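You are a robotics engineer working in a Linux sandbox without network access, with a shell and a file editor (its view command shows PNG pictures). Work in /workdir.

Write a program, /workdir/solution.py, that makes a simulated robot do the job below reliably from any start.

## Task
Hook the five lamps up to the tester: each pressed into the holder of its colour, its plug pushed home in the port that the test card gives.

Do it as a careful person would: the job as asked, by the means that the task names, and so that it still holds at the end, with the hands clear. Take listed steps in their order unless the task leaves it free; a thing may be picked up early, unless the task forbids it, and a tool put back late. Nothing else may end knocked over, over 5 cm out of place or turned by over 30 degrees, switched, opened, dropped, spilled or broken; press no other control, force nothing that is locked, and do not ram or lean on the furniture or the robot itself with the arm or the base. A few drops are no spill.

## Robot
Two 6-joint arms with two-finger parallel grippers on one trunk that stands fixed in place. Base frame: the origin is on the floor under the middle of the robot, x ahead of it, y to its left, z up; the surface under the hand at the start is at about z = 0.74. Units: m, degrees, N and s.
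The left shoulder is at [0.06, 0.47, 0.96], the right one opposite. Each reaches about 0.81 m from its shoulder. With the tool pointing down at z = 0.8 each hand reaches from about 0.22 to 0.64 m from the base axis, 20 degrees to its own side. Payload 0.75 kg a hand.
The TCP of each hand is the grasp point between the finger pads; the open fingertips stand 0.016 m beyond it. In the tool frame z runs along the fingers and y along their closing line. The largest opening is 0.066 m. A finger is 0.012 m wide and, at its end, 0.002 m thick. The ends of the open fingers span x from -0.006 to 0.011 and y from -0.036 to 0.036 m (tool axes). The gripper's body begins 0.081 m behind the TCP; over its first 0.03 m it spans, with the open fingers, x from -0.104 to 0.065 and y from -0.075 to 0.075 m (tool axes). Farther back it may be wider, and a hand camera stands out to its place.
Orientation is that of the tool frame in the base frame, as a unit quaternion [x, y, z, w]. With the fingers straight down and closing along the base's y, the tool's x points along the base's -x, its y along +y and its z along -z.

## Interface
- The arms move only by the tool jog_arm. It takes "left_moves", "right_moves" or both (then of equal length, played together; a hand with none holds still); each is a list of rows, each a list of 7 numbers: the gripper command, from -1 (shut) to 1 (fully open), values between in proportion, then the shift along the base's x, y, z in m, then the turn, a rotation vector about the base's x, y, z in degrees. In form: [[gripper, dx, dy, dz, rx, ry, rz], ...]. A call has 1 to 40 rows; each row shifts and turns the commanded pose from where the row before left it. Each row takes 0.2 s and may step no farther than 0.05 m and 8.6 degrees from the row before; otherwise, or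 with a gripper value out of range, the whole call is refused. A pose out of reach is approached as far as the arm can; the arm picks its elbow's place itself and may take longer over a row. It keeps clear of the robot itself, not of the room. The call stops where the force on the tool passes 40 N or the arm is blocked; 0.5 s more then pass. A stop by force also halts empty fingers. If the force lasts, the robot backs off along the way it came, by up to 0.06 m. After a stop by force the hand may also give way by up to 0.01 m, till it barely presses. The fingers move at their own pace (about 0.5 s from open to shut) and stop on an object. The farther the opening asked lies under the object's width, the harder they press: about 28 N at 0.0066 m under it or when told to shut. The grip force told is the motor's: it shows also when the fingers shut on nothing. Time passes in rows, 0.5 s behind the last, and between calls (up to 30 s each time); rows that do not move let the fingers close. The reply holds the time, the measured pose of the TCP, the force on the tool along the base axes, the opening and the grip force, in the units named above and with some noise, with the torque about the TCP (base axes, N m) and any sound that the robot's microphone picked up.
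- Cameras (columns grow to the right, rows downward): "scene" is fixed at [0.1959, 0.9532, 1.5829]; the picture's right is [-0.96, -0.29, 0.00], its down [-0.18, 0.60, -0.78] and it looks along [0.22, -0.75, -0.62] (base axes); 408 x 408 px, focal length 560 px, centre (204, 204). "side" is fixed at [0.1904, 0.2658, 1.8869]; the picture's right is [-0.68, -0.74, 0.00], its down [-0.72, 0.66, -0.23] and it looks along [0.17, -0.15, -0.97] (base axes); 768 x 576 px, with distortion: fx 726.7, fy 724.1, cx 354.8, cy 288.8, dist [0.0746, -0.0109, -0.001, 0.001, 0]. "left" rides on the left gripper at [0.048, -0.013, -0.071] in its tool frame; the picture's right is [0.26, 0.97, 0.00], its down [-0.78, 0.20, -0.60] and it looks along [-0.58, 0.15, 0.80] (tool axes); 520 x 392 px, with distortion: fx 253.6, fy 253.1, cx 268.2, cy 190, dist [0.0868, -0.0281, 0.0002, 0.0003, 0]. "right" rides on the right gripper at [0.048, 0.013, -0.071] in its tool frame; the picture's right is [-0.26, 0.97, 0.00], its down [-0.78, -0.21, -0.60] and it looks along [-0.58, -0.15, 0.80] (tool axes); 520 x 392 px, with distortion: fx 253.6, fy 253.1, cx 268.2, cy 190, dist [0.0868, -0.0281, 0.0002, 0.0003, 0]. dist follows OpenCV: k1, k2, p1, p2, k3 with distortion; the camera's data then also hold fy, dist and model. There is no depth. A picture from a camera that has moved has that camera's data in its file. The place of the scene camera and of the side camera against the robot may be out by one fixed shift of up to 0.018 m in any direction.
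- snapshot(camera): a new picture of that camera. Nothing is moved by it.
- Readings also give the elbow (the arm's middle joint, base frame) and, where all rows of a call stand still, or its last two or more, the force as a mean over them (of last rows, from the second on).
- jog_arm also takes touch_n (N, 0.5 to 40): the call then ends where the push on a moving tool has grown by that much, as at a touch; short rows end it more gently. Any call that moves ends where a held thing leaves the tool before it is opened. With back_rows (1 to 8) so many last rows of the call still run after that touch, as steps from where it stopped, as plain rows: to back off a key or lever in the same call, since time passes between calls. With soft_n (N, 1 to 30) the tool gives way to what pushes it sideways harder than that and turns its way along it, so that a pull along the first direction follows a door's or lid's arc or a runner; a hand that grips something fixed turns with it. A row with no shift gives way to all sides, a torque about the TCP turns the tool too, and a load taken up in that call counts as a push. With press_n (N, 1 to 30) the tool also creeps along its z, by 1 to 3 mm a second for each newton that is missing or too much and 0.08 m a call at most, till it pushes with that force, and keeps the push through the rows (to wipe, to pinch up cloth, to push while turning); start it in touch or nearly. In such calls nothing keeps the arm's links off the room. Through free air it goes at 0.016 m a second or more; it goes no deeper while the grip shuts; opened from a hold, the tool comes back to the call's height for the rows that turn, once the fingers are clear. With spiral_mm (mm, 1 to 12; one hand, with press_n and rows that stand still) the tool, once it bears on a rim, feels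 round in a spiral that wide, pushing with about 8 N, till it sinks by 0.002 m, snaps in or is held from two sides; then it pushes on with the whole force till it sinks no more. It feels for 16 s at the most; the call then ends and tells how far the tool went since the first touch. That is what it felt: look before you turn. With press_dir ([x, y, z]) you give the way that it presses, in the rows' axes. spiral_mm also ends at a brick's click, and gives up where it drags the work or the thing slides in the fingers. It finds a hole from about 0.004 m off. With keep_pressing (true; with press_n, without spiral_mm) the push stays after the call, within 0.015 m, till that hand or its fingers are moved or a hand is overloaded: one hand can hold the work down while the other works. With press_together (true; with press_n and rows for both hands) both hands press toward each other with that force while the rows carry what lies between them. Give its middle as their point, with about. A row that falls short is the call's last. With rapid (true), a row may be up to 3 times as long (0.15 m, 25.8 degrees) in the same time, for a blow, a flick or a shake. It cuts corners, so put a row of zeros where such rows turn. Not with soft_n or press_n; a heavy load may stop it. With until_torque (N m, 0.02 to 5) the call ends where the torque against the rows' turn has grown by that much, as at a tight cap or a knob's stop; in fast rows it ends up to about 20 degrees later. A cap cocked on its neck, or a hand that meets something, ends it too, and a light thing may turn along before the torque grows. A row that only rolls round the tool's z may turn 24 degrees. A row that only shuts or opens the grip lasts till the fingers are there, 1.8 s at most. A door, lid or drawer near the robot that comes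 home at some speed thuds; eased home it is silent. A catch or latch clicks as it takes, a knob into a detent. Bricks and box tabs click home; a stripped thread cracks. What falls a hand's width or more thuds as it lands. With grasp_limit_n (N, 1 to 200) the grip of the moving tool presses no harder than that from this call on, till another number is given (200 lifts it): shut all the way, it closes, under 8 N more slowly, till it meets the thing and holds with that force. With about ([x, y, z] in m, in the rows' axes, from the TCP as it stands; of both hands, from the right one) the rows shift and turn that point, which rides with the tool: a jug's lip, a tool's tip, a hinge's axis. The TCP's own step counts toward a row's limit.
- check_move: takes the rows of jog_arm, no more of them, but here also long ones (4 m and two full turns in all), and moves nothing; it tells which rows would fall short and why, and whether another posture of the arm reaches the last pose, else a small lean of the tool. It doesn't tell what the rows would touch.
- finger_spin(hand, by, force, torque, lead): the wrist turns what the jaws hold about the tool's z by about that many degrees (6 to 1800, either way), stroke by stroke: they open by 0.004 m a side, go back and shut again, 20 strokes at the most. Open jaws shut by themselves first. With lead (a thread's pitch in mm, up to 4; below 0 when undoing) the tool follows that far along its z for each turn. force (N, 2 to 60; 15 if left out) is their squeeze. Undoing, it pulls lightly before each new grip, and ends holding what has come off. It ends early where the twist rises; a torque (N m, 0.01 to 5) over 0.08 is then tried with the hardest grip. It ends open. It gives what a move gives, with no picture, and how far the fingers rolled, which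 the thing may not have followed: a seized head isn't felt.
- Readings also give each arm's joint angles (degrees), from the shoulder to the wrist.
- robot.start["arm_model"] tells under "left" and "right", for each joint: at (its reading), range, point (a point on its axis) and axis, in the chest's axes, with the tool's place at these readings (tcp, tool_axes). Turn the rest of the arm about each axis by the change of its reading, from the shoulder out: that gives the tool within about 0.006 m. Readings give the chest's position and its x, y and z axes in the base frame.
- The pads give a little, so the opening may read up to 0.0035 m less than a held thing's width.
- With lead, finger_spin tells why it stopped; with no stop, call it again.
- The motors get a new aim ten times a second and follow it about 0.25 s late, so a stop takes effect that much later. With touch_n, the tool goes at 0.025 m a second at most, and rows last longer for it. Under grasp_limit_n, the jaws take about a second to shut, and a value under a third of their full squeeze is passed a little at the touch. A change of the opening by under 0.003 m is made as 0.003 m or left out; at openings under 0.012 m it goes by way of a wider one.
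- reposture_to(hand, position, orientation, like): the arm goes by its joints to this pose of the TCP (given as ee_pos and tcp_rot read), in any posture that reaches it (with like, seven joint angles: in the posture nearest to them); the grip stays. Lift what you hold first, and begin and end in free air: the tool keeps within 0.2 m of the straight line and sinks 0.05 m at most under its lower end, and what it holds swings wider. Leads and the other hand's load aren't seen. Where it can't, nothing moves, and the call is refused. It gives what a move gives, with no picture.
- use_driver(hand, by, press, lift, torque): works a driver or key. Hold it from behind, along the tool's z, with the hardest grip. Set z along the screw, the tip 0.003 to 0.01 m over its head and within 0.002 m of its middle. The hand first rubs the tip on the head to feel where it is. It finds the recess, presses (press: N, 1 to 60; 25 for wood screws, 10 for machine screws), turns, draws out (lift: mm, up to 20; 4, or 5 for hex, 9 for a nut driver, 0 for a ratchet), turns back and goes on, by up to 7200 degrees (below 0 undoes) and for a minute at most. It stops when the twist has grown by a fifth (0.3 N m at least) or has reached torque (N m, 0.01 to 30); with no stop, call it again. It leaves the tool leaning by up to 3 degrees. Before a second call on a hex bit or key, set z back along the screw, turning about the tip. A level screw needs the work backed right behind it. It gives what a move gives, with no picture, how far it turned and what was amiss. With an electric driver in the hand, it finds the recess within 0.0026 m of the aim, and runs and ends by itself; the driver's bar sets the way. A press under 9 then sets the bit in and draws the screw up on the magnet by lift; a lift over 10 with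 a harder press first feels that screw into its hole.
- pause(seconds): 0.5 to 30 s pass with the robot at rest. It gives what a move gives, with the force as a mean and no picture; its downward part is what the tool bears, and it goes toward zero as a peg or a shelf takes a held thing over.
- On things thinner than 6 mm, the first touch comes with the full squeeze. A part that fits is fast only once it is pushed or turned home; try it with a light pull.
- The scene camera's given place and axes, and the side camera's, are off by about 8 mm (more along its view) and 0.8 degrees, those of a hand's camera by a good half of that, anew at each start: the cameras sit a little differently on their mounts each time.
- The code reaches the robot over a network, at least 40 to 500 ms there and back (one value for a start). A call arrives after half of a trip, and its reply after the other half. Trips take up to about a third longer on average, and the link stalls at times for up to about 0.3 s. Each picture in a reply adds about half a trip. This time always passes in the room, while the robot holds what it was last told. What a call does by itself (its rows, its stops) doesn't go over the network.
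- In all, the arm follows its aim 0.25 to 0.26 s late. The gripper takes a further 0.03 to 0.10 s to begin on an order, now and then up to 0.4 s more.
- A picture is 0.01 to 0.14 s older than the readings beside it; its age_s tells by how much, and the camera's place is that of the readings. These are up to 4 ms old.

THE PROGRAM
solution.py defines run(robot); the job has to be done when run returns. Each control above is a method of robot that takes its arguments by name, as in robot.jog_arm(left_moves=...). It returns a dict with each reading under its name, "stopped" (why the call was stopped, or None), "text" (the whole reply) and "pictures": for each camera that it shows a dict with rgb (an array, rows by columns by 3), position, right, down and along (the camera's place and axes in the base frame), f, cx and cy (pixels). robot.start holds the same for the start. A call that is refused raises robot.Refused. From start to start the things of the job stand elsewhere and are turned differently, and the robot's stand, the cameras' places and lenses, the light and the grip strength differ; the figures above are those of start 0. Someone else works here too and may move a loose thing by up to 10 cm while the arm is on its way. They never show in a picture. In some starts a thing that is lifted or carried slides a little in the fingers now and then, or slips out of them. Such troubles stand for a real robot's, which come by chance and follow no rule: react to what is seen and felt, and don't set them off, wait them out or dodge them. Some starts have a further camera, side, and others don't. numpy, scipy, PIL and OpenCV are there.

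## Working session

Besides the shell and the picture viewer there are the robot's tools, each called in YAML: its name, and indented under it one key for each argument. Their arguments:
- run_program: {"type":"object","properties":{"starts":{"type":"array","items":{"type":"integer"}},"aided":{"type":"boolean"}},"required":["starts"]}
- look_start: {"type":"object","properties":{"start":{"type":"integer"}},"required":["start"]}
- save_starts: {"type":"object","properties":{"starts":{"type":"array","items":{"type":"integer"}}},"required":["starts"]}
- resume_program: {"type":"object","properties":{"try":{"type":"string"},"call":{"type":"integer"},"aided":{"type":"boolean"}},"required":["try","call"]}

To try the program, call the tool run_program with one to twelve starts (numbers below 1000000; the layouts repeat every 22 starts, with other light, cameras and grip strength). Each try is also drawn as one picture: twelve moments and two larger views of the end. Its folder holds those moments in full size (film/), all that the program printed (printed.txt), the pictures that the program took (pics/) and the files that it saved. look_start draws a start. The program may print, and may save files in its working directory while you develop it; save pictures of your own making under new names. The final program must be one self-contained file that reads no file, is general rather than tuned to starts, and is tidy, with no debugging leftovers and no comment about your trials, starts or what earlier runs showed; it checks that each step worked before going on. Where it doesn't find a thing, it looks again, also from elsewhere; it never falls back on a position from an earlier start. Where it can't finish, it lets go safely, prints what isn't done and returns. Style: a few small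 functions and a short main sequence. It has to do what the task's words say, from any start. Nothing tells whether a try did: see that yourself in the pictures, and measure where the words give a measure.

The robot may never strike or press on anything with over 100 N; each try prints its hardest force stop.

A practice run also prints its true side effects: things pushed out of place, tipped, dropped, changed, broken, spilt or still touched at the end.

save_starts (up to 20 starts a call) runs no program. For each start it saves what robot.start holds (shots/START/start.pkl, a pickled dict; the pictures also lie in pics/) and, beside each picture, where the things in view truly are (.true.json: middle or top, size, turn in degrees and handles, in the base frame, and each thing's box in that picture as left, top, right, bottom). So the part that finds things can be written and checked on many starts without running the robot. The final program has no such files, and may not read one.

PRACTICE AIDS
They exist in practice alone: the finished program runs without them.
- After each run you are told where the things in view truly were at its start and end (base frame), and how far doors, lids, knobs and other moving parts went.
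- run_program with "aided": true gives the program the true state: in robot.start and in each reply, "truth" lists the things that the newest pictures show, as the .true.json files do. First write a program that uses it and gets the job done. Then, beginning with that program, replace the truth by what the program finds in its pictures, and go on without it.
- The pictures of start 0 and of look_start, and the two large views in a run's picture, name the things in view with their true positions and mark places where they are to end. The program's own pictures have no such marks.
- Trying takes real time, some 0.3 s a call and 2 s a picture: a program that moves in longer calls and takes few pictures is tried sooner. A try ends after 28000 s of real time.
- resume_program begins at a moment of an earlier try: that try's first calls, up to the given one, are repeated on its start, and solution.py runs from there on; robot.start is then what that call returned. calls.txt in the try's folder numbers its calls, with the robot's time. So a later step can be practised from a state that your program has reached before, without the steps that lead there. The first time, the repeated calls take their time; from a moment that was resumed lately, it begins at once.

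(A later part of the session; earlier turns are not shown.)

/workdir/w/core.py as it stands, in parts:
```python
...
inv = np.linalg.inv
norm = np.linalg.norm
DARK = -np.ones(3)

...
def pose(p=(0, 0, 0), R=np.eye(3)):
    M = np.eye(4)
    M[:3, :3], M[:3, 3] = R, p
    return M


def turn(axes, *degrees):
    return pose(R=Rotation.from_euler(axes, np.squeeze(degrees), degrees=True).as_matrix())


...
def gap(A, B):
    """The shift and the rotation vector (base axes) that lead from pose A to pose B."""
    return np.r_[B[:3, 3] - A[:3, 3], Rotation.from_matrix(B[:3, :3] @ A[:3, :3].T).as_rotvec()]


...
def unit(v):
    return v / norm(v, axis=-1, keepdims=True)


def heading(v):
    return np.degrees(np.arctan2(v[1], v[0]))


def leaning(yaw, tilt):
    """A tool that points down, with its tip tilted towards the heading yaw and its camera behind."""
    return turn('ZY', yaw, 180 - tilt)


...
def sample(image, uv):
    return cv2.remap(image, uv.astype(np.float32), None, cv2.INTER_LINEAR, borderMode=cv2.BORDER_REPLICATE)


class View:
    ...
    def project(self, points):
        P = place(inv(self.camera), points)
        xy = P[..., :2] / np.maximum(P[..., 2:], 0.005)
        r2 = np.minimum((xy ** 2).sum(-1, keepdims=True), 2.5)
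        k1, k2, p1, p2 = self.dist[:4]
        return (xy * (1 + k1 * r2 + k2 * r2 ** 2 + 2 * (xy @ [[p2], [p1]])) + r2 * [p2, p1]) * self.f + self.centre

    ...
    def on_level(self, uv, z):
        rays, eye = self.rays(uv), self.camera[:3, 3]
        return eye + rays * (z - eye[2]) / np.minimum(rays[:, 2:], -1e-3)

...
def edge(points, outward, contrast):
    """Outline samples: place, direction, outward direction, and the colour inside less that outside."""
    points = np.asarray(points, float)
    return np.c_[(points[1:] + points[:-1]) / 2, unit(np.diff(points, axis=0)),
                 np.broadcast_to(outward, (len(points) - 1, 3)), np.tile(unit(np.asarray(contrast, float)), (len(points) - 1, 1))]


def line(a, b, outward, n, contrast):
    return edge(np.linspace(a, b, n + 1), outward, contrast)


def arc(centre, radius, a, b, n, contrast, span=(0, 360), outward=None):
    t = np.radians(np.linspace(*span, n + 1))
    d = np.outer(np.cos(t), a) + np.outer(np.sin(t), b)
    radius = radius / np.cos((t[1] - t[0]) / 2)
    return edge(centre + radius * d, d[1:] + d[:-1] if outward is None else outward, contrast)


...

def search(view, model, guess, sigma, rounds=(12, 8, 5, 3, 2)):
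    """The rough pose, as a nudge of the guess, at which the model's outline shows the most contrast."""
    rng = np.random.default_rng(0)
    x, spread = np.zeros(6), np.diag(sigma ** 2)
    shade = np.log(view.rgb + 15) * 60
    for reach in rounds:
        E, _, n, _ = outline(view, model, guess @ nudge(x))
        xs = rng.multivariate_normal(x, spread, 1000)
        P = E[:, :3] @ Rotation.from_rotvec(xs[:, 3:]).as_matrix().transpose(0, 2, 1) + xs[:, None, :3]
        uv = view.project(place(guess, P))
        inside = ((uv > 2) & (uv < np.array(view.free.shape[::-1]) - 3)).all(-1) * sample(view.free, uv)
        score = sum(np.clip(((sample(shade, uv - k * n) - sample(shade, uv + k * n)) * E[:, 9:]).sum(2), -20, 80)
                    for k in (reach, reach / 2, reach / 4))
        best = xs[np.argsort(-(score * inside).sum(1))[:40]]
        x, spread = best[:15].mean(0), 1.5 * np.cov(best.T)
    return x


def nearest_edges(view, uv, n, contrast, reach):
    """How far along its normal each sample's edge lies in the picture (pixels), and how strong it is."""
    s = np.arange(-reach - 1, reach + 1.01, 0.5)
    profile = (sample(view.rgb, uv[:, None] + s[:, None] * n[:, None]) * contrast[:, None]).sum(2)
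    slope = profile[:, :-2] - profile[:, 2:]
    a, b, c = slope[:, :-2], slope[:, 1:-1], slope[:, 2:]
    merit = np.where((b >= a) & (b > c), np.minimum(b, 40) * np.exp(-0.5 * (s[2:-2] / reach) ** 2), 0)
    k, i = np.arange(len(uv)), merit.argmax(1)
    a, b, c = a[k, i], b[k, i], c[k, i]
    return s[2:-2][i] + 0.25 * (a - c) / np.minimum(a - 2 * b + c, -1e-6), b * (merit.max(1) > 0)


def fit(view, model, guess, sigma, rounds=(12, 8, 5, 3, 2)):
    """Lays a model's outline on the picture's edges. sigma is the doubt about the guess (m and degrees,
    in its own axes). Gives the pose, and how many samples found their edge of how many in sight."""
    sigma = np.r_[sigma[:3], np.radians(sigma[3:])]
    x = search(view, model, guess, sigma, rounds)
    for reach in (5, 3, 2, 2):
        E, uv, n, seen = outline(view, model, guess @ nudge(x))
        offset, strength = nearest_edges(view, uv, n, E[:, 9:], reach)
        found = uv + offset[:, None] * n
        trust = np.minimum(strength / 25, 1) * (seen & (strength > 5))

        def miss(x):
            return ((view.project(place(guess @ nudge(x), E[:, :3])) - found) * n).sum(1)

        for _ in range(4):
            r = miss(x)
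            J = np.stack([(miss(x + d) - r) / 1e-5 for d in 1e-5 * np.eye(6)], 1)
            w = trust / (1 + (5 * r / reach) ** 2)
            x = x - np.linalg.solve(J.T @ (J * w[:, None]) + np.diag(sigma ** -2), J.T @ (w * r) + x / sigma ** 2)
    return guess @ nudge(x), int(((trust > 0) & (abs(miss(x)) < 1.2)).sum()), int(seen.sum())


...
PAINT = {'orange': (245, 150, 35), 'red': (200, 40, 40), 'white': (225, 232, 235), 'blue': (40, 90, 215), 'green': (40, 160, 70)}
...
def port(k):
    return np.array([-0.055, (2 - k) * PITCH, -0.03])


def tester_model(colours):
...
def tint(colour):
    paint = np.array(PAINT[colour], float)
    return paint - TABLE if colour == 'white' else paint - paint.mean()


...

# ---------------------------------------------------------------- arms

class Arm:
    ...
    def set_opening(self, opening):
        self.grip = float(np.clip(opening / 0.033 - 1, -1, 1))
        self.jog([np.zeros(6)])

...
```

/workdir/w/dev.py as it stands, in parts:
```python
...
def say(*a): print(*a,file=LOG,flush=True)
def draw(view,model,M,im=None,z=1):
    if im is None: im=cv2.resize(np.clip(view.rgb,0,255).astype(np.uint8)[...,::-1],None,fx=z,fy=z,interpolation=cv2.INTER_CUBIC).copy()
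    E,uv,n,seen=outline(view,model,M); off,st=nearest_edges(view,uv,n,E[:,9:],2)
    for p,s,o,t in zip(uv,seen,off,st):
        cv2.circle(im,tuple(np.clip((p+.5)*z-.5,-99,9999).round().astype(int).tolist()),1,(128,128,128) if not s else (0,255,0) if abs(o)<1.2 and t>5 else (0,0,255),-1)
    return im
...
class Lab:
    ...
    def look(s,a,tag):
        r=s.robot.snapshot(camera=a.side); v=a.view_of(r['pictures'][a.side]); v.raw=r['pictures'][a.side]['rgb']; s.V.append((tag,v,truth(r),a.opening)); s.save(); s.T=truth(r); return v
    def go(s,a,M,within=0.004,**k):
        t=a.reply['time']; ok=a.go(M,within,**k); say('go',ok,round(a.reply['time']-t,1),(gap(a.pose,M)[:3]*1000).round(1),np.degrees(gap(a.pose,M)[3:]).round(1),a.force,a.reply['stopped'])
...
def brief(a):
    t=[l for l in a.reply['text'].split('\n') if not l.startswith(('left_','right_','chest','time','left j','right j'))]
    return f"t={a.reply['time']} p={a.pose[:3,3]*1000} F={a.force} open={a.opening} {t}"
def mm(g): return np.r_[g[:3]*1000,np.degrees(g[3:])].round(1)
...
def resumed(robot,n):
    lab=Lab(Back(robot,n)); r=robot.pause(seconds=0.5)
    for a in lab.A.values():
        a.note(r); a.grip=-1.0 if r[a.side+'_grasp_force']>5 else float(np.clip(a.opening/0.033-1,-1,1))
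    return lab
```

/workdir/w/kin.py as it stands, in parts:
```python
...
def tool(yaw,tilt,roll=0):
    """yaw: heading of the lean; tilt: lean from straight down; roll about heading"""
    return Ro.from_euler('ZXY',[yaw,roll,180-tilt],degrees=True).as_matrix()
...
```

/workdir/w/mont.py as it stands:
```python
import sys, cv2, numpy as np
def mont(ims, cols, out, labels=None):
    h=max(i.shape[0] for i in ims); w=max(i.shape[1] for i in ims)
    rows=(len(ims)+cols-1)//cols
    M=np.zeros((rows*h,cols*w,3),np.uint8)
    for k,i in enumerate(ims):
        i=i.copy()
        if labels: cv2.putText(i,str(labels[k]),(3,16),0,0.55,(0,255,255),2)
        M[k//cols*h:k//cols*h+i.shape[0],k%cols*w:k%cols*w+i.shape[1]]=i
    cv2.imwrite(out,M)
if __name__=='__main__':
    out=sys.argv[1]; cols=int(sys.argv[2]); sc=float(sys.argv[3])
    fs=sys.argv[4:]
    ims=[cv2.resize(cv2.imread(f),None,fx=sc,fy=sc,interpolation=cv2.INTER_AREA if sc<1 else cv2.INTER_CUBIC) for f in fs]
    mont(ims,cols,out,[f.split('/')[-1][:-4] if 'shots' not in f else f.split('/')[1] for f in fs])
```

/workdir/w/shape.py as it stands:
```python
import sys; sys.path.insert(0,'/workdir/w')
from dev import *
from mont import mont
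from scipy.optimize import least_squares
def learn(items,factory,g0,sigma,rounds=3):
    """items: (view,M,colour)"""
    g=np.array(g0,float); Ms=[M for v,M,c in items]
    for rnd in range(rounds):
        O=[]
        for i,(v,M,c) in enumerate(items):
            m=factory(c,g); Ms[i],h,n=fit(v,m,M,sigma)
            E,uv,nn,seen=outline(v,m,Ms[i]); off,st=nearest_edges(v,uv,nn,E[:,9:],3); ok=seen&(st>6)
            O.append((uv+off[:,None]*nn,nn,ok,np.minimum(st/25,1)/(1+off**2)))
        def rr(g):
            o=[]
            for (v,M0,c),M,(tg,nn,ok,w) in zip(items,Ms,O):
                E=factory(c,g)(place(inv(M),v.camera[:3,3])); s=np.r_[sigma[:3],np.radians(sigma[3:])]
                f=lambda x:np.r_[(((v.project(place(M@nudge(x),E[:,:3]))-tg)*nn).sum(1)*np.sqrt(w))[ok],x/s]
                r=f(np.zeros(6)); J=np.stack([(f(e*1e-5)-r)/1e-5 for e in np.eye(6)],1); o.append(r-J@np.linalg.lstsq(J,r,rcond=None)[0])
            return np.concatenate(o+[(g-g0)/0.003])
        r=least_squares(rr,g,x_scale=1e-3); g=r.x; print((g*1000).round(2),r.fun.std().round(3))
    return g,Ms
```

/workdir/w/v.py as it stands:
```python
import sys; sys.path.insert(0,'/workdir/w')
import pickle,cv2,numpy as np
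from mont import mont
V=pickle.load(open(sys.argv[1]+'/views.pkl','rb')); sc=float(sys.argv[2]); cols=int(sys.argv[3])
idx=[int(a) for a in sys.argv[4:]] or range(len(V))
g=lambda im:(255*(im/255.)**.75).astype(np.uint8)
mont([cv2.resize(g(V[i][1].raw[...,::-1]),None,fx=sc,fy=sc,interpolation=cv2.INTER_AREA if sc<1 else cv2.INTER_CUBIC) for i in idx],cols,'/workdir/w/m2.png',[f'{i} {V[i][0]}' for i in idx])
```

View /workdir/w/m2.png

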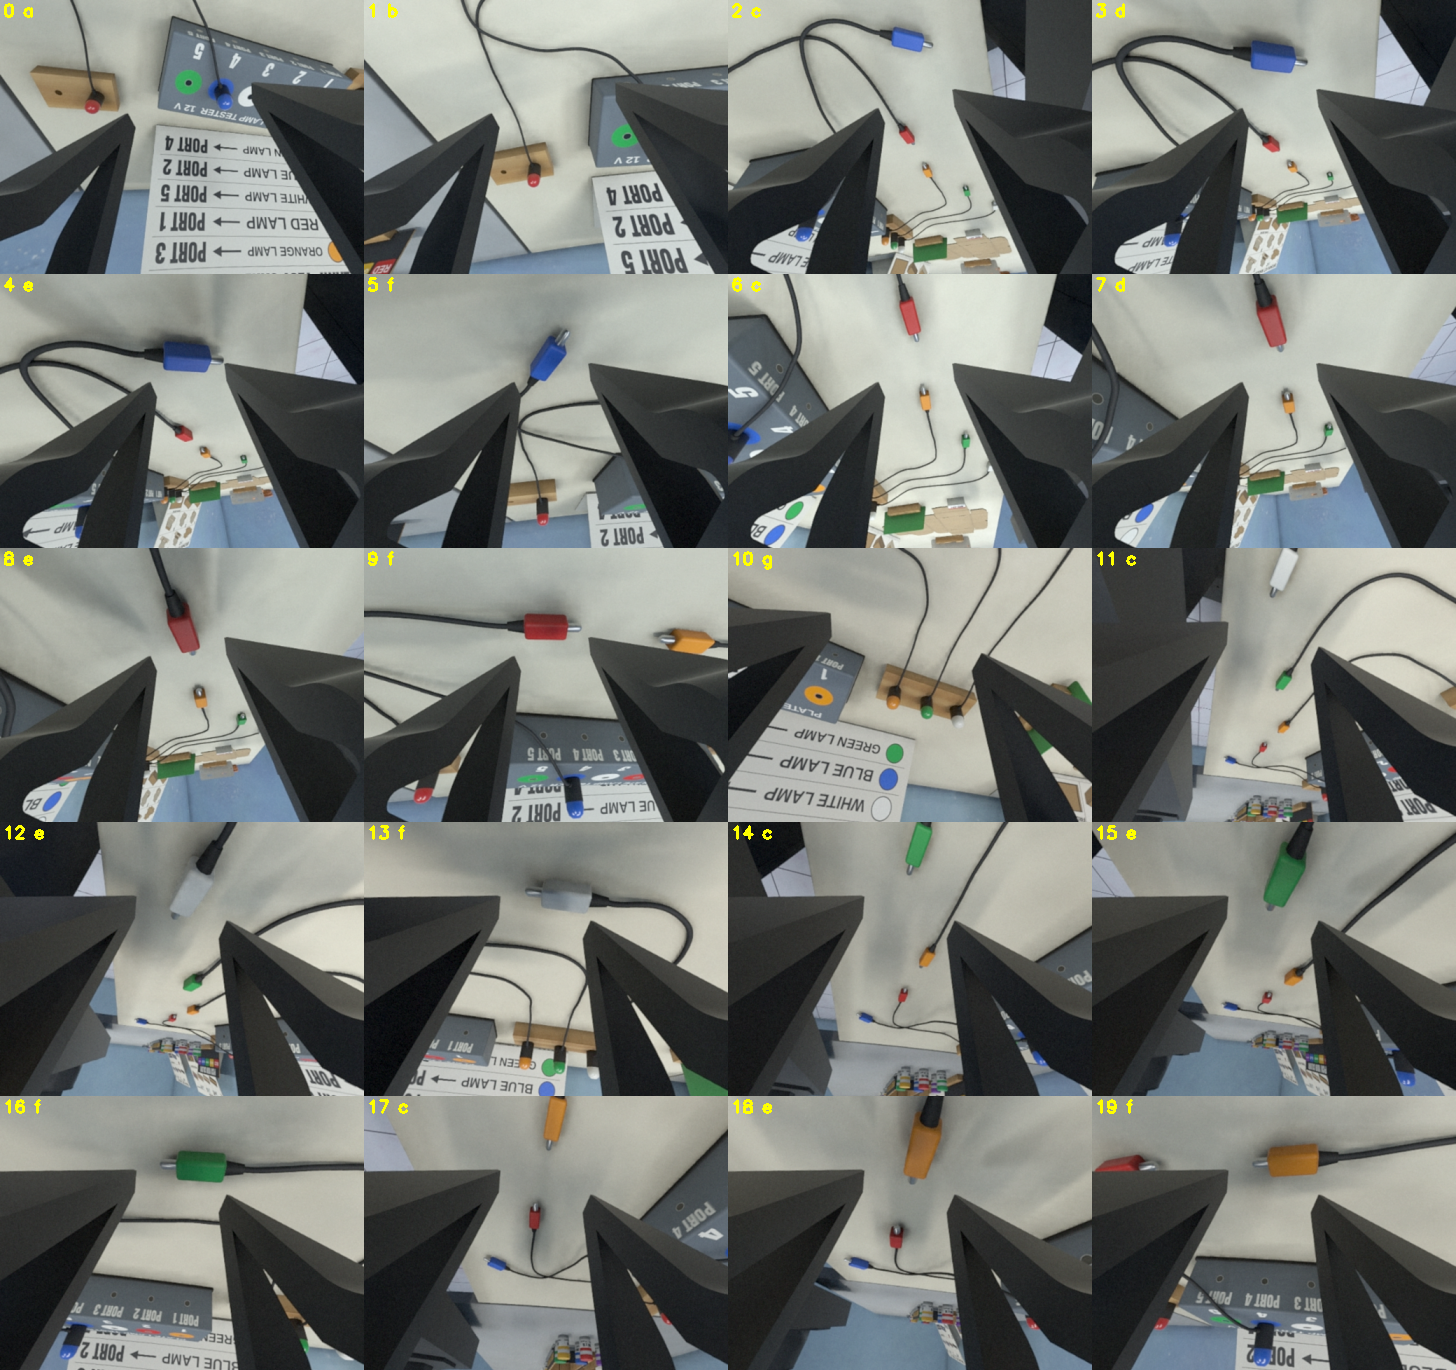

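```bash
cd /workdir; python3 - <<'E'
import sys; sys.path.insert(0,'w')
import pickle,cv2,numpy as np
from mont import mont
V=pickle.load(open('runs/008_start19/views.pkl','rb'))
g=lambda im:(255*(im/255.)**.8).astype(np.uint8)
C={4:(265,115),5:(265,115),8:(262,110),9:(262,112),12:(275,95),13:(285,105),15:(280,80),16:(285,100)}
ims=[]
for i,(u,v) in C.items():
    im=g(V[i][1].raw[...,::-1])[max(v-75,0):v+75,u-85:u+85]; ims.append(cv2.resize(im,None,fx=2.2,fy=2.2,interpolation=cv2.INTER_CUBIC))
mont(ims,4,'w/m2.png',list(C))
E
```

```text
(no output)
```

View /workdir/w/m2.png

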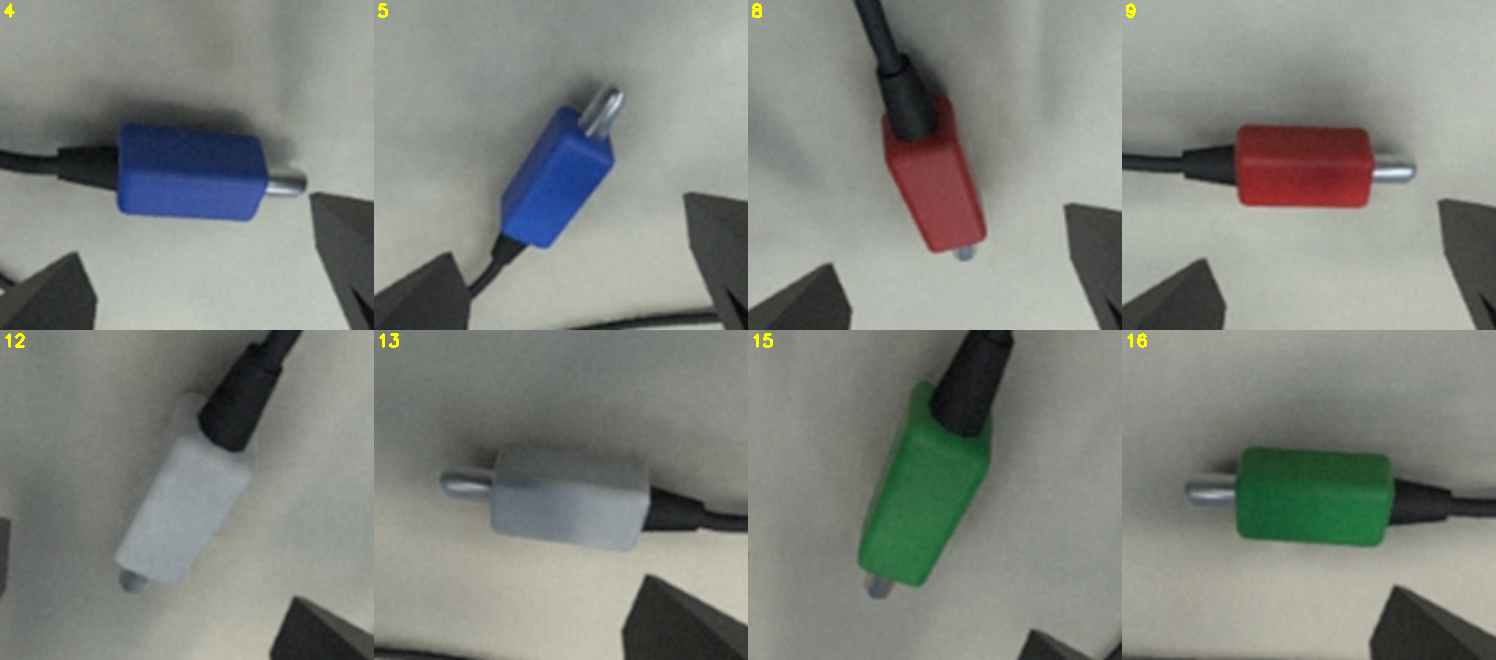

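View /workdir/runs/008_start19/pics/044_side.png

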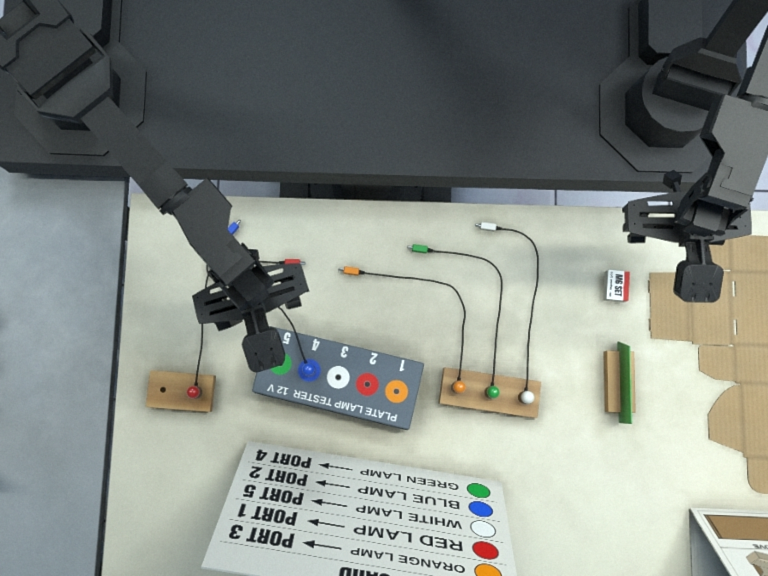

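```bash
cd /workdir; python3 - <<'E'
s=open('w/core.py').read()
s=s.replace("""np.tile(unit(np.asarray(contrast, float)), (len(points) - 1, 1))]""","""np.tile(contrast / max(norm(contrast), 1e-9), (len(points) - 1, 1))]""")
s=s.replace("""def search(view""","""def strength(step, contrast):
    \"\"\"How well a step in colour suits an edge's contrast; a contrast of zero is suited by any step.\"\"\"
    return np.where(contrast.any(-1), (step * contrast).sum(-1), norm(3 * step - 2 * step.mean(-1, keepdims=True), axis=-1))


def search(view""")
s=s.replace("""np.clip(((sample(shade, uv - k * n) - sample(shade, uv + k * n)) * E[:, 9:]).sum(2), -20, 80)""","""np.clip(strength(sample(shade, uv - k * n) - sample(shade, uv + k * n), E[:, 9:]), -20, 80)""")
s=s.replace("""    profile = (sample(view.rgb, uv[:, None] + s[:, None] * n[:, None]) * contrast[:, None]).sum(2)
    slope = profile[:, :-2] - profile[:, 2:]
""","""    profile = sample(view.rgb, uv[:, None] + s[:, None] * n[:, None])
    slope = strength(profile[:, :-2] - profile[:, 2:], contrast[:, None])
""")
s=s.replace("offset, strength = nearest_edges","offset, slope = nearest_edges").replace("np.minimum(strength / 25, 1) * (seen & (strength > 5))","np.minimum(slope / 25, 1) * (seen & (slope > 5))")
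s=s.replace("DARK = -np.ones(3)","DARK, ANY = -np.ones(3), np.zeros(3)")
open('w/core.py','w').write(s)
E
cat > w/t12.py <<'E'
from shape import *
def plug(colour,g):
    a,b,pr,pl,c0,c1,cl=g; rho=0.001
    half=np.array([a,b,b])-rho; paint=ANY if colour=='white' else tint(colour)
    def model(eye):
        parts=[]
        for i in range(3):
            j,k=(i+1)%3,(i+2)%3; d=np.eye(3)[i]
            for sj in (-1,1):
                for sk in (-1,1):
                    if (sj*eye[j]>half[j])!=(sk*eye[k]>half[k]):
                        m=np.zeros(3); m[j],m[k]=sj*half[j],sk*half[k]
                        out=unit(np.cross(d,eye-m)); out*=np.sign(out@m)
                        parts.append(line(m+rho*out-half[i]*d,m+rho*out+half[i]*d,out,16 if i==0 else 7,paint))
        up=unit(eye*[0,1,1]); side=np.cross(X,up)
        for s in (-1,1):
            parts+=[line(-a*X+s*c0*side,-(a+cl)*X+s*c1*side,s*side,10,DARK)]
        if eye[0]<-a: parts.append(arc(-a*X,c0,up,side,10,-np.array(PAINT[colour],float),(-80,80),up+X))
        pin=np.vstack([line(a*X+s*pr*side,(a+pl-pr)*X+s*pr*side,s*side,6,ANY) for s in(-1,1)]+[arc((a+pl-pr)*X,pr,np.cross(side,unit(eye-(a+pl)*X))*np.sign(np.cross(side,eye)[0]),side,6,ANY,(-80,80))])
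        E=np.vstack(parts+[pin])
        ray=E[:,:3]-eye
        t1,t2=(-half-eye)/ray,(half-eye)/ray
        near,far=np.minimum(t1,t2).max(1),np.maximum(t1,t2).min(1)
        E[(near<far)&(near<1),:3]+=0 ; model.hidden=(near<far)&(near<1)
        E[model.hidden,9:]=1e-9
        return E
    return model
V=pickle.load(open('../runs/008_start19/views.pkl','rb'))
def at(i,uv,h,c): 
    v=V[i][1]; return (v,pose(v.on_level(np.array(uv)/0.7,0.746)[0])@turn('Z',h),c)
it=[at(4,(186,82),170,'blue'),at(5,(185,81),170,'blue'),at(8,(183,82),97,'red'),at(9,(181,79),97,'red'),at(7,(178,52),97,'red'),at(15,(192,55),-90,'green'),at(16,(200,70),-90,'green'),at(19,(200,65),-98,'orange'),at(18,(195,52),-98,'orange'),at(12,(192,70),-85,'white'),at(13,(200,73),-85,'white')]
g0=np.array([0.013,0.006,0.0023,0.01,0.004,0.0028,0.01])
it=[(v,fit(v,plug(c,g0),M,[.004]*3+[2,2,10])[0],c) for v,M,c in it]
g,Ms=learn(it,plug,g0,[.002]*3+[2,2,3],2)
for (v,M0,c),M in zip(it,Ms): print(c,(M[:3,3]*1000).round(1),Rotation.from_matrix(M[:3,:3]).as_euler('ZYX',degrees=True).round(1))
def crop(v,c,M):
    u,w=(v.project(M[:3,3])*2.4).astype(int); w=max(w,160); return draw(v,plug(c,g),M,z=2.4)[w-160:w+160,u-185:u+185]
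mont([crop(v,c,M) for (v,_,c),M in zip(it,Ms)],4,'m2.png')
E
cd w; python3 t12.py
```

```text
[13.05  5.91  2.24  9.8   4.09  2.74  9.94] 0.282
[13.06  5.87  2.23  9.72  4.1   2.74  9.86] 0.29
blue [ 256.4 -230.2  742.5] [146.2  -2.7   0.1]
blue [ 259.9 -234.5  742.5] [144.4  -1.6  -0.2]
red [ 310.8 -124.2  741. ] [90.9 -1.4 -2.2]
red [ 314.1 -127.9  741.8] [92.4  0.4 -0.5]
red [ 310.8 -125.1  740.7] [90.9 -1.5 -2. ]
green [282.4  91.8 741.7] [-96.5  -2.2   0.6]
green [284.9  99.2 741.5] [-97.6   0.6   0.2]
orange [326.  -17.6 740.6] [-97.9  -0.3   0.8]
orange [324.6 -22.2 742.2] [-96.8  -1.6  -0.5]
white [241.2 204.  742.8] [-96.8  -3.4  -0.7]
white [243.1 215.2 743.2] [-97.    0.5  -0. ]
```

View /workdir/w/m2.png

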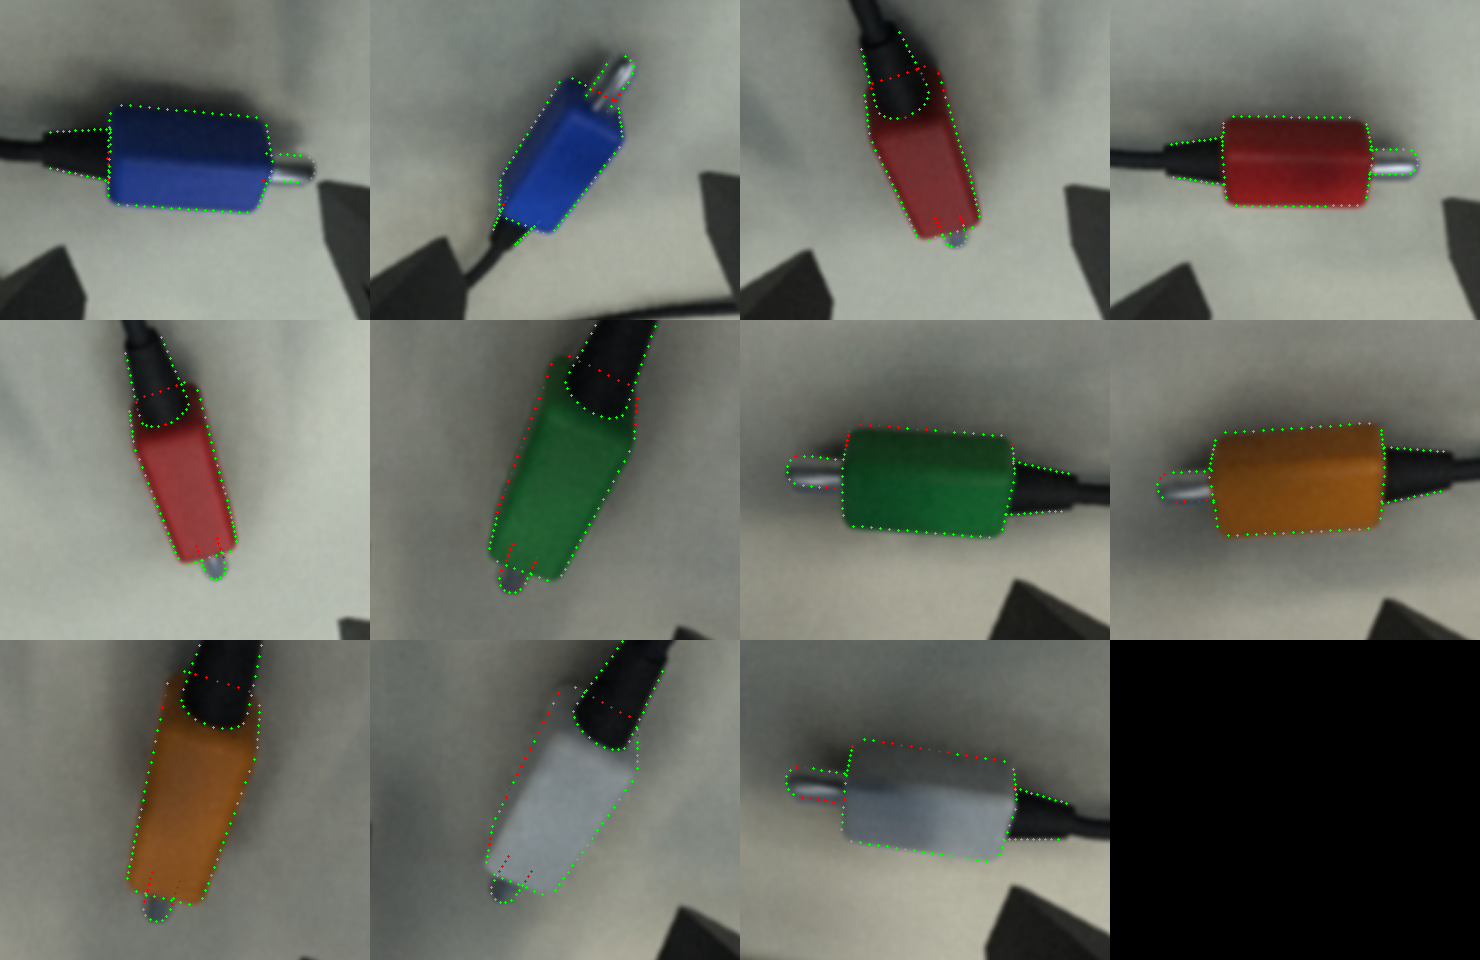

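```bash
cd /workdir; python3 - <<'E'
s=open('w/core.py').read()
s=s.replace("""# ---------------------------------------------------------------- arms
""","""def plug_model(colour):
    \"\"\"A plug; the origin is the middle of its body, and its pin points along x.\"\"\"
    half, rounding, pin, paint = np.array([0.012, 0.005, 0.005]), 0.001, 0.00225, ANY if colour == 'white' else tint(colour)

    def model(eye):
        parts = []
        for d, corner in itertools.product(np.eye(3), itertools.product((-1, 1), repeat=3)):
            if d @ corner > 0 and (1 - d) @ (eye * corner > half) == 1:
                middle = (1 - d) * corner * half
                out = unit(np.cross(d, eye - middle))
                middle += rounding * out * np.sign(out @ middle)
                parts.append(line(middle - half * d, middle + half * d, middle, 16 if d[0] else 7, paint))
        up = unit(eye * [0, 1, 1])
        side = np.cross(X, up)
        for d in (side, -side):
            parts += [line(-0.013 * X + 0.0041 * d, -0.023 * X + 0.00275 * d, d, 10, DARK), line(0.013 * X + pin * d, 0.0205 * X + pin * d, d, 6, ANY)]
        parts.append(arc(0.0205 * X, pin, np.cross(unit(eye - 0.0205 * X), side), side, 6, ANY, (-80, 80)))
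        if eye[0] < -0.013:
            parts.append(arc(-0.013 * X, 0.0041, up, side, 10, -np.array(PAINT[colour]), (-80, 80), up + X))
        E = np.vstack(parts)
        spans = np.sort((np.array([-half, half])[:, None] - eye) / (E[:, :3] - eye), axis=0)
        return E[spans[0].max(1) > np.minimum(spans[1].min(1), 1)]
    return model


# ---------------------------------------------------------------- arms
""")
s="import itertools\n\n"+s
open('w/core.py','w').write(s)
import sys; sys.path.insert(0,'w')
from core import *
E=plug_model('red')(np.array([-.05,.01,.06])); print(len(E),E[-16:-10,:3]*1000)
E
cat > solution.py <<'E'
import sys; sys.path.insert(0,'/workdir/w')
from dev import *
def run(robot):
    lab=resumed(robot,19); look,go=lab.look,lab.go
    L,R=lab.A['left'],lab.A['right']
    tm=tester_model(list(PAINT)); pm=plug_model('red'); T=40
    W=pose([0.504,-0.041,0.795])@turn('Z',-12)
    R.set_opening(0.03)
    go(R,pose([0.42,-0.15,0.93])@leaning(20,10))
    P=pose([0.311,-0.126,0.742])@turn('Z',91)
    grasp=pose([-0.007,0,0.015])@leaning(0,T)
    go(R,pose([0,0,0.1])@P@grasp)
    go(R,P@pose([-0.02,0,0.025])@grasp); v=look(R,'hover'); P,h,n=fit(v,pm,P,[.005]*3+[2,2,6]); say(h,n,P[:3,3],mm(gap(turn('Z',91),P)))
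    P=pose(P[:3,3])@turn('Z',heading(P[:3,0]))
    go(R,P@grasp,0.0015); v=look(R,'around'); M,h,n=fit(v,pm,P,[.003]*3+[2,2,4]); say(h,n,mm(gap(P,M)))
    R.set_opening(0); say(brief(R))
    go(R,pose([0,0,0.08])@P@grasp); v=look(R,'lifted'); M,h,n=fit(v,pm,v.tool@inv(grasp),[.003,.001,.003,1,4,1]); say(h,n,mm(gap(grasp,inv(M)@v.tool))); grasp=inv(M)@v.tool
    H=W@pose(port(4)-0.013*X)
    go(R,H@pose([-0.06,0,0.06])@grasp); v=look(R,'high')
    go(R,H@pose([-0.035,0,0.03])@grasp); v=look(R,'mid')
    go(R,H@pose([-0.025,0,0.015])@grasp); v=look(R,'mid2')
    go(R,H@pose([-0.025,0,0.0])@grasp); v=look(R,'low'); robot.snapshot(camera='scene')
    pickle.dump(grasp,open('grasp.pkl','wb'))
E
```

```text
101 [[21.08217054  2.14880336  0.32591649]
 [21.6259563   1.64113436  1.04947626]
 [21.93021207  0.78433909  1.549776  ]
 [21.93021207 -0.23931233  1.72038457]
 [21.6259563  -1.21205371  1.52500761]
 [21.08217054 -1.92694918  1.00520859]]
```

resume_program:
  try: "007_start19"
  call: 30
  aided: true

```text
start 19: the program ran to its end; ended at 94 s after 58 calls; force stops 0; side effects: lamp red plug is still touched; picture: runs/009_start19/film.png
truly, at the start (base frame, m): orange lamp lead middle [0.378, 0.119, 0.747]; orange plate lamp middle [0.514, 0.155, 0.774], turned -97.0 degrees; orange lamp plug middle [0.322, -0.025, 0.746], turned -98.0 degrees; red lamp lead middle [0.383, -0.247, 0.747]; red plate lamp middle [0.536, -0.272, 0.774], turned -90.0 degrees; red lamp plug middle [0.311, -0.126, 0.746], turned -97.0 degrees; white lamp lead middle [0.361, 0.275, 0.747]; white plate lamp middle [0.526, 0.264, 0.774], turned -97.0 degrees; white lamp plug middle [0.238, 0.206, 0.746], turned 56.0 degrees; blue lamp lead middle [0.37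, -0.319, 0.747]; blue plate lamp middle [0.536, -0.327, 0.774], turned -90.0 degrees; blue lamp plug middle [0.256, -0.236, 0.746], turned 123.0 degrees; green lamp lead middle [0.365, 0.202, 0.747]; green plate lamp middle [0.52, 0.209, 0.774], turned -97.0 degrees; green lamp plug middle [0.28, 0.091, 0.746], turned -89.0 degrees; lamp tester middle [0.504, -0.041, 0.768], turned -102.0 degrees
truly, at the end (base frame, m): orange lamp lead middle [0.378, 0.119, 0.747]; orange plate lamp middle [0.514, 0.155, 0.774], turned -97.0 degrees; orange lamp plug middle [0.322, -0.025, 0.746], turned -98.0 degrees; red lamp lead middle [0.388, -0.231, 0.768]; red plate lamp middle [0.535, -0.273, 0.774], turned -93.0 degrees; red lamp plug middle [0.354, -0.134, 0.826], turned -19.0 degrees; white lamp lead middle [0.361, 0.275, 0.747]; white plate lamp middle [0.526, 0.264, 0.774], turned -97.0 degrees; white lamp plug middle [0.238, 0.206, 0.746], turned 56.0 degrees; blue lamp lead middle [0.376, -0.19, 0.767]; blue plate lamp middle [0.495, -0.088, 0.807], turned -65.0 degrees; blue lamp plug middle [0.257, -0.232, 0.746], turned -131.0 degrees; green lamp lead middle [0.365, 0.202, 0.747]; green plate lamp middle [0.52, 0.209, 0.774], turned -97.0 degrees; green lamp plug middle [0.28, 0.091, 0.746], turned -89.0 degrees; lamp tester middle [0.504, -0.041, 0.768], turned -102.0 degrees
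```

```bash
cd /workdir; cat runs/009_start19/log.txt | cut -c1-250 | tail -n +3;  python3 w/v.py runs/009_start19 0.7 4; ls runs/009_start19/film
```

```text
go True 2.5 [ 1.5 -0.5 -1.4] [0.1 0.  0.1] [9.1 7.7 0.3] None
go True 3.6 [0.5 1.1 0.5] [-0.  -0.1  0.3] [1.1 1.4 5. ] None
go True 1.3 [-0.8 -0.5 -0.2] [-0.2  0.1 -0.2] [1.8 2.7 2.8] None
70 95 [ 0.3095 -0.1201  0.7416] [ 309.5 -120.1  741.6    0.6   -0.6   -0.2]
go False 6.8 [-4.1  1.6 -1.2] [-0.2  0.3  0.6] [  4.8 -14.2  22. ] None
54 91 [ 0.3  0.3  1.   0.3 -0.   0.3]
t=63.0 p=[ 311.9 -126.8  757.6] F=[  6.9 -11.7  18.9] open=0.0108 ['stops so far: 1, the hardest at 42 N']
go True 2.2 [ 1.4 -0.2  1.4] [ 0.2 -0.7 -0.4] [-2.1 -1.  -5.6] None
20 54 [ 3.1  0.9  0.6 -0.  -0.7 -0.5]
go False 8.8 [24.3 15.2  1. ] [  0.2  -1.7 -64.5] [ 0.5 -2.8 -2.6] None
go False 7.0 [ 42.   14.  -30.1] [  0.3  -1.5 -63.5] [-2.8 -4.1 -0.6] None
go False 6.5 [ 43.4  15.3 -45. ] [  0.   -1.2 -62.2] [-5.2 -6.1  3.2] None
go False 6.5 [ 34.7  19.2 -57.9] [ -0.1  -1.2 -61.2] [-6.5 -5.4  1.6] None
00_45s.png
01_50s.png
02_56s.png
03_62s.png
04_68s.png
05_73s.png
06_73s.png
07_79s.png
08_84s.png
09_90s.png
10_94s.png
11_94s.png
```

View /workdir/w/m2.png

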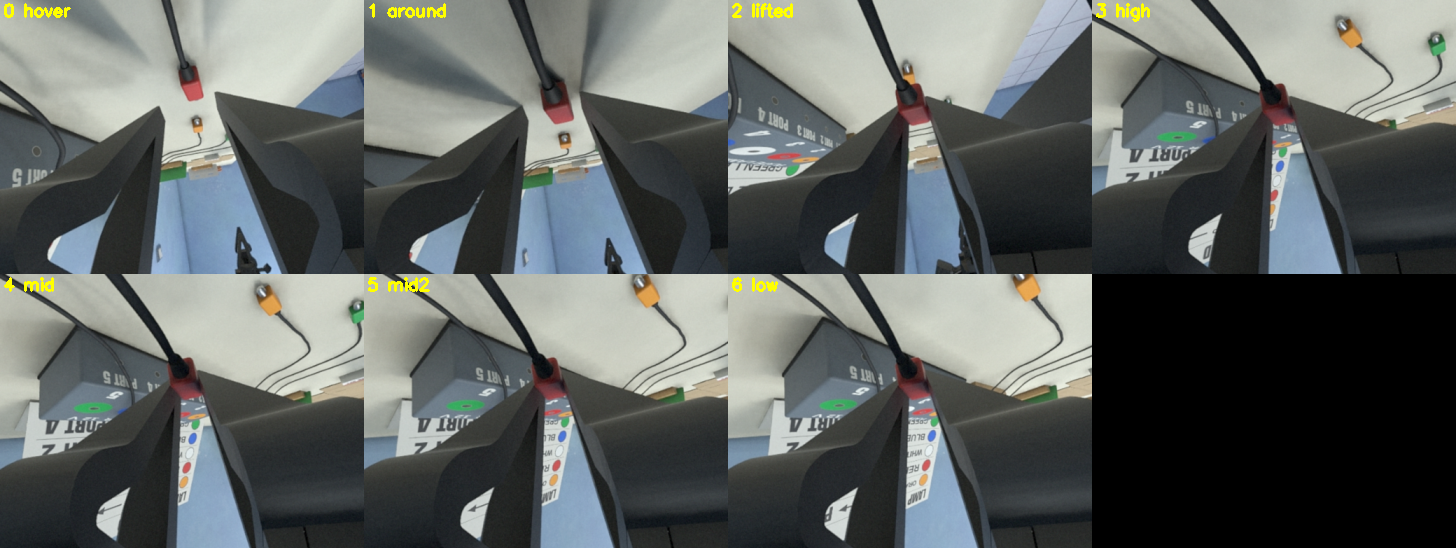

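View /workdir/runs/009_start19/film.png

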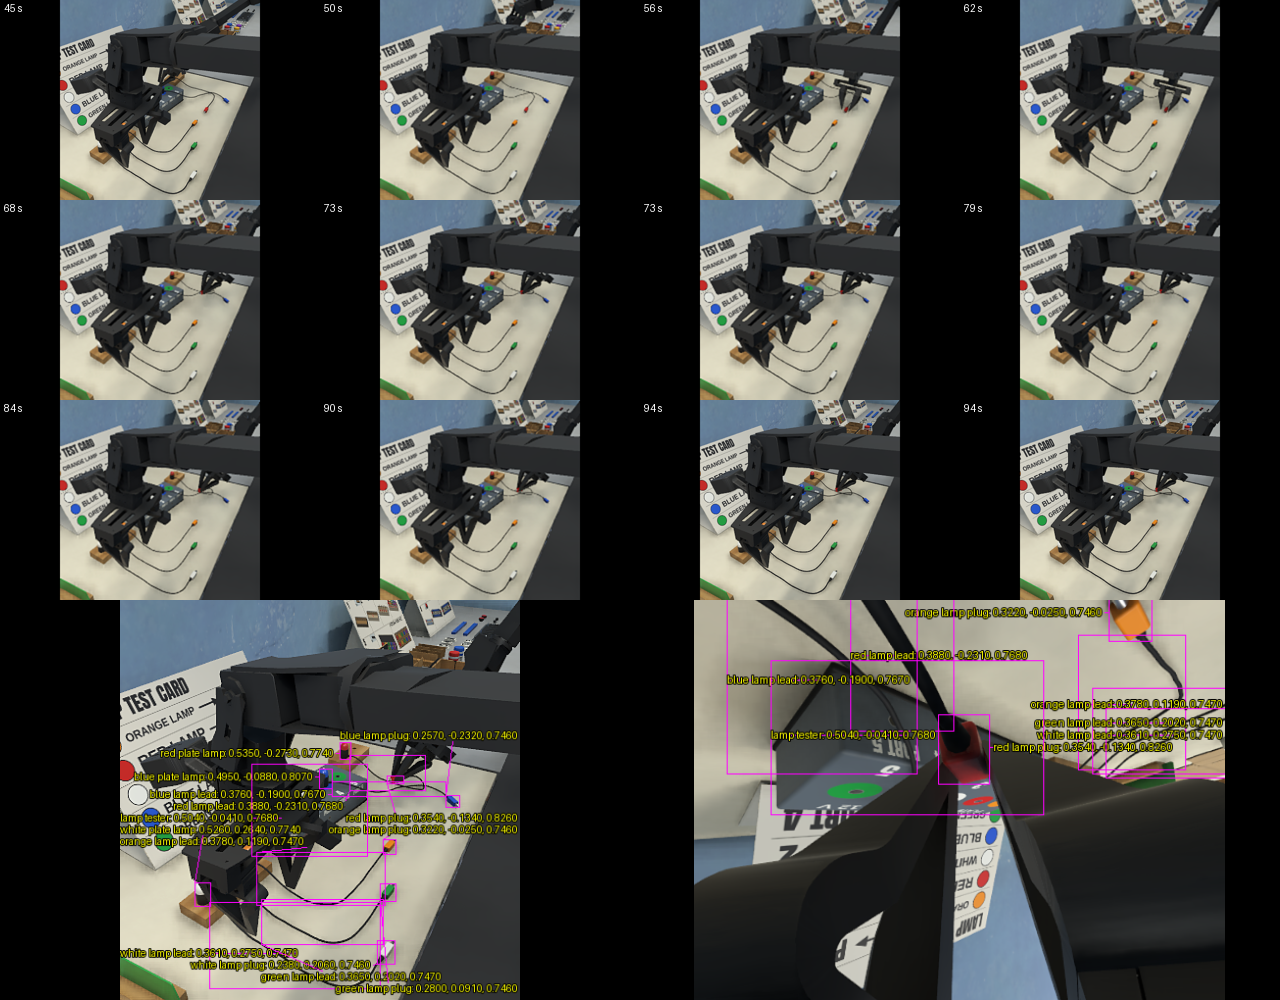

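```bash
cd /workdir; cat > solution.py <<'E'
import sys; sys.path.insert(0,'/workdir/w')
from dev import *
def run(robot):
    lab=resumed(robot,19); look,go=lab.look,lab.go
    L,R=lab.A['left'],lab.A['right']
    say(np.degrees(R.limits).round().tolist())
    go(R,pose([0.40,-0.15,0.90])@leaning(0,0))
    for p,y,t in (([0.42,-0.12,0.78],-12,40),([0.42,-0.12,0.78],-12,30),([0.42,-0.12,0.78],-12,20),([0.42,-0.12,0.78],10,40),([0.48,0,0.78],0,40),([0.2,-0.2,0.76],0,20),([0.2,-0.2,0.76],0,0)):
        g=gap(R.pose,pose(p)@leaning(y,t))
        r=robot.check_move(right_moves=[[1,*g[:3],*np.degrees(g[3:])]])
        say(p,y,t,{k:v for k,v in r.items() if k not in('pictures','truth')})
E
```

```text
(no output)
```

resume_program:
  try: "007_start19"
  call: 30
  aided: true

```text
start 19: the program ran to its end; ended at 51 s after 11 calls; force stops 0; side effects: none; picture: runs/010_start19/film.png
truly, at the start (base frame, m): orange lamp lead middle [0.378, 0.119, 0.747]; orange plate lamp middle [0.514, 0.155, 0.774], turned -97.0 degrees; orange lamp plug middle [0.322, -0.025, 0.746], turned -98.0 degrees; red lamp lead middle [0.383, -0.247, 0.747]; red plate lamp middle [0.536, -0.272, 0.774], turned -90.0 degrees; red lamp plug middle [0.311, -0.126, 0.746], turned -97.0 degrees; white lamp lead middle [0.361, 0.275, 0.747]; white plate lamp middle [0.526, 0.264, 0.774], turned -97.0 degrees; white lamp plug middle [0.238, 0.206, 0.746], turned 56.0 degrees; blue lamp lead middle [0.37, -0.319, 0.747]; blue plate lamp middle [0.536, -0.327, 0.774], turned -90.0 degrees; blue lamp plug middle [0.256, -0.236, 0.746], turned 123.0 degrees; green lamp lead middle [0.365, 0.202, 0.747]; green plate lamp middle [0.52, 0.209, 0.774], turned -97.0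 degrees; green lamp plug middle [0.28, 0.091, 0.746], turned -89.0 degrees; lamp tester middle [0.504, -0.041, 0.768], turned -102.0 degrees
truly, at the end (base frame, m): orange lamp lead middle [0.378, 0.119, 0.747]; orange plate lamp middle [0.514, 0.155, 0.774], turned -97.0 degrees; orange lamp plug middle [0.322, -0.025, 0.746], turned -98.0 degrees; red lamp lead middle [0.382, -0.247, 0.747]; red plate lamp middle [0.535, -0.273, 0.774], turned -93.0 degrees; red lamp plug middle [0.311, -0.126, 0.746], turned -83.0 degrees; white lamp lead middle [0.361, 0.275, 0.747]; white plate lamp middle [0.526, 0.264, 0.774], turned -97.0 degrees; white lamp plug middle [0.238, 0.206, 0.746], turned 56.0 degrees; blue lamp lead middle [0.376, -0.188, 0.766]; blue plate lamp middle [0.495, -0.088, 0.807], turned -65.0 degrees; blue lamp plug middle [0.257, -0.232, 0.746], turned -156.0 degrees; green lamp lead middle [0.365, 0.202, 0.747]; green plate lamp middle [0.52, 0.209, 0.774], turned -97.0 degrees; green lamp plug middle [0.28, 0.091, 0.746], turned -89.0 degrees; lamp tester middle [0.504, -0.041, 0.768], turned -102.0 degrees
```

```bash
cd /workdir; cat runs/010_start19/log.txt | cut -c1-900 | tail -n +3
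```

```text
[[-175.0, 175.0], [-104.0, 70.0], [2.0, 178.0], [-175.0, 175.0], [-105.0, 126.0], [-175.0, 175.0]]
go True 3.6 [ 0.8 -0.2  0. ] [-0.1 -0.2  0.3] [0.5 0.2 4.6] None
[0.42, -0.12, 0.78] -12 40 {'stopped': None, 'text': 'every row is in reach', 'every row is in reach': ''}
[0.42, -0.12, 0.78] -12 30 {'stopped': None, 'text': 'every row is in reach', 'every row is in reach': ''}
[0.42, -0.12, 0.78] -12 20 {'stopped': None, 'text': 'every row is in reach', 'every row is in reach': ''}
[0.42, -0.12, 0.78] 10 40 {'stopped': None, 'text': 'every row is in reach', 'every row is in reach': ''}
[0.48, 0, 0.78] 0 40 {'stopped': None, 'text': 'every row is in reach', 'every row is in reach': ''}
[0.2, -0.2, 0.76] 0 20 {'stopped': None, 'text': "right hand would fall short: row 1 (row 1: the arm would meet the robot's body; short by 0.042 m and 3.0 degrees; no clear posture reaches the last pose from here; it does with the tool turned by [0.0, 30.0, 0.0] degrees about the base axes)", 'right hand would fall short': "row 1 (row 1: the arm would meet the robot's body; short by 0.042 m and 3.0 degrees; no clear posture reaches the last pose from here; it does with the tool turned by [0.0, 30.0, 0.0] degrees about the base axes)"}
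[0.2, -0.2, 0.76] 0 0 {'stopped': None, 'text': "right hand would fall short: row 1 (row 1: the arm would meet the robot's body; short by 0.009 m and 0.0 degrees; no clear posture reaches the last pose from here; it does with the tool turned by [-11.0, 10.0, 0.0] degrees about the base axes)", 'right hand would fall short': "row 1 (row 1: the arm would meet the robot's body; short by 0.009 m and 0.0 degrees; no clear posture reaches the last pose from here; it does with the tool turned by [-11.0, 10.0, 0.0] degrees about the base axes)"}
```

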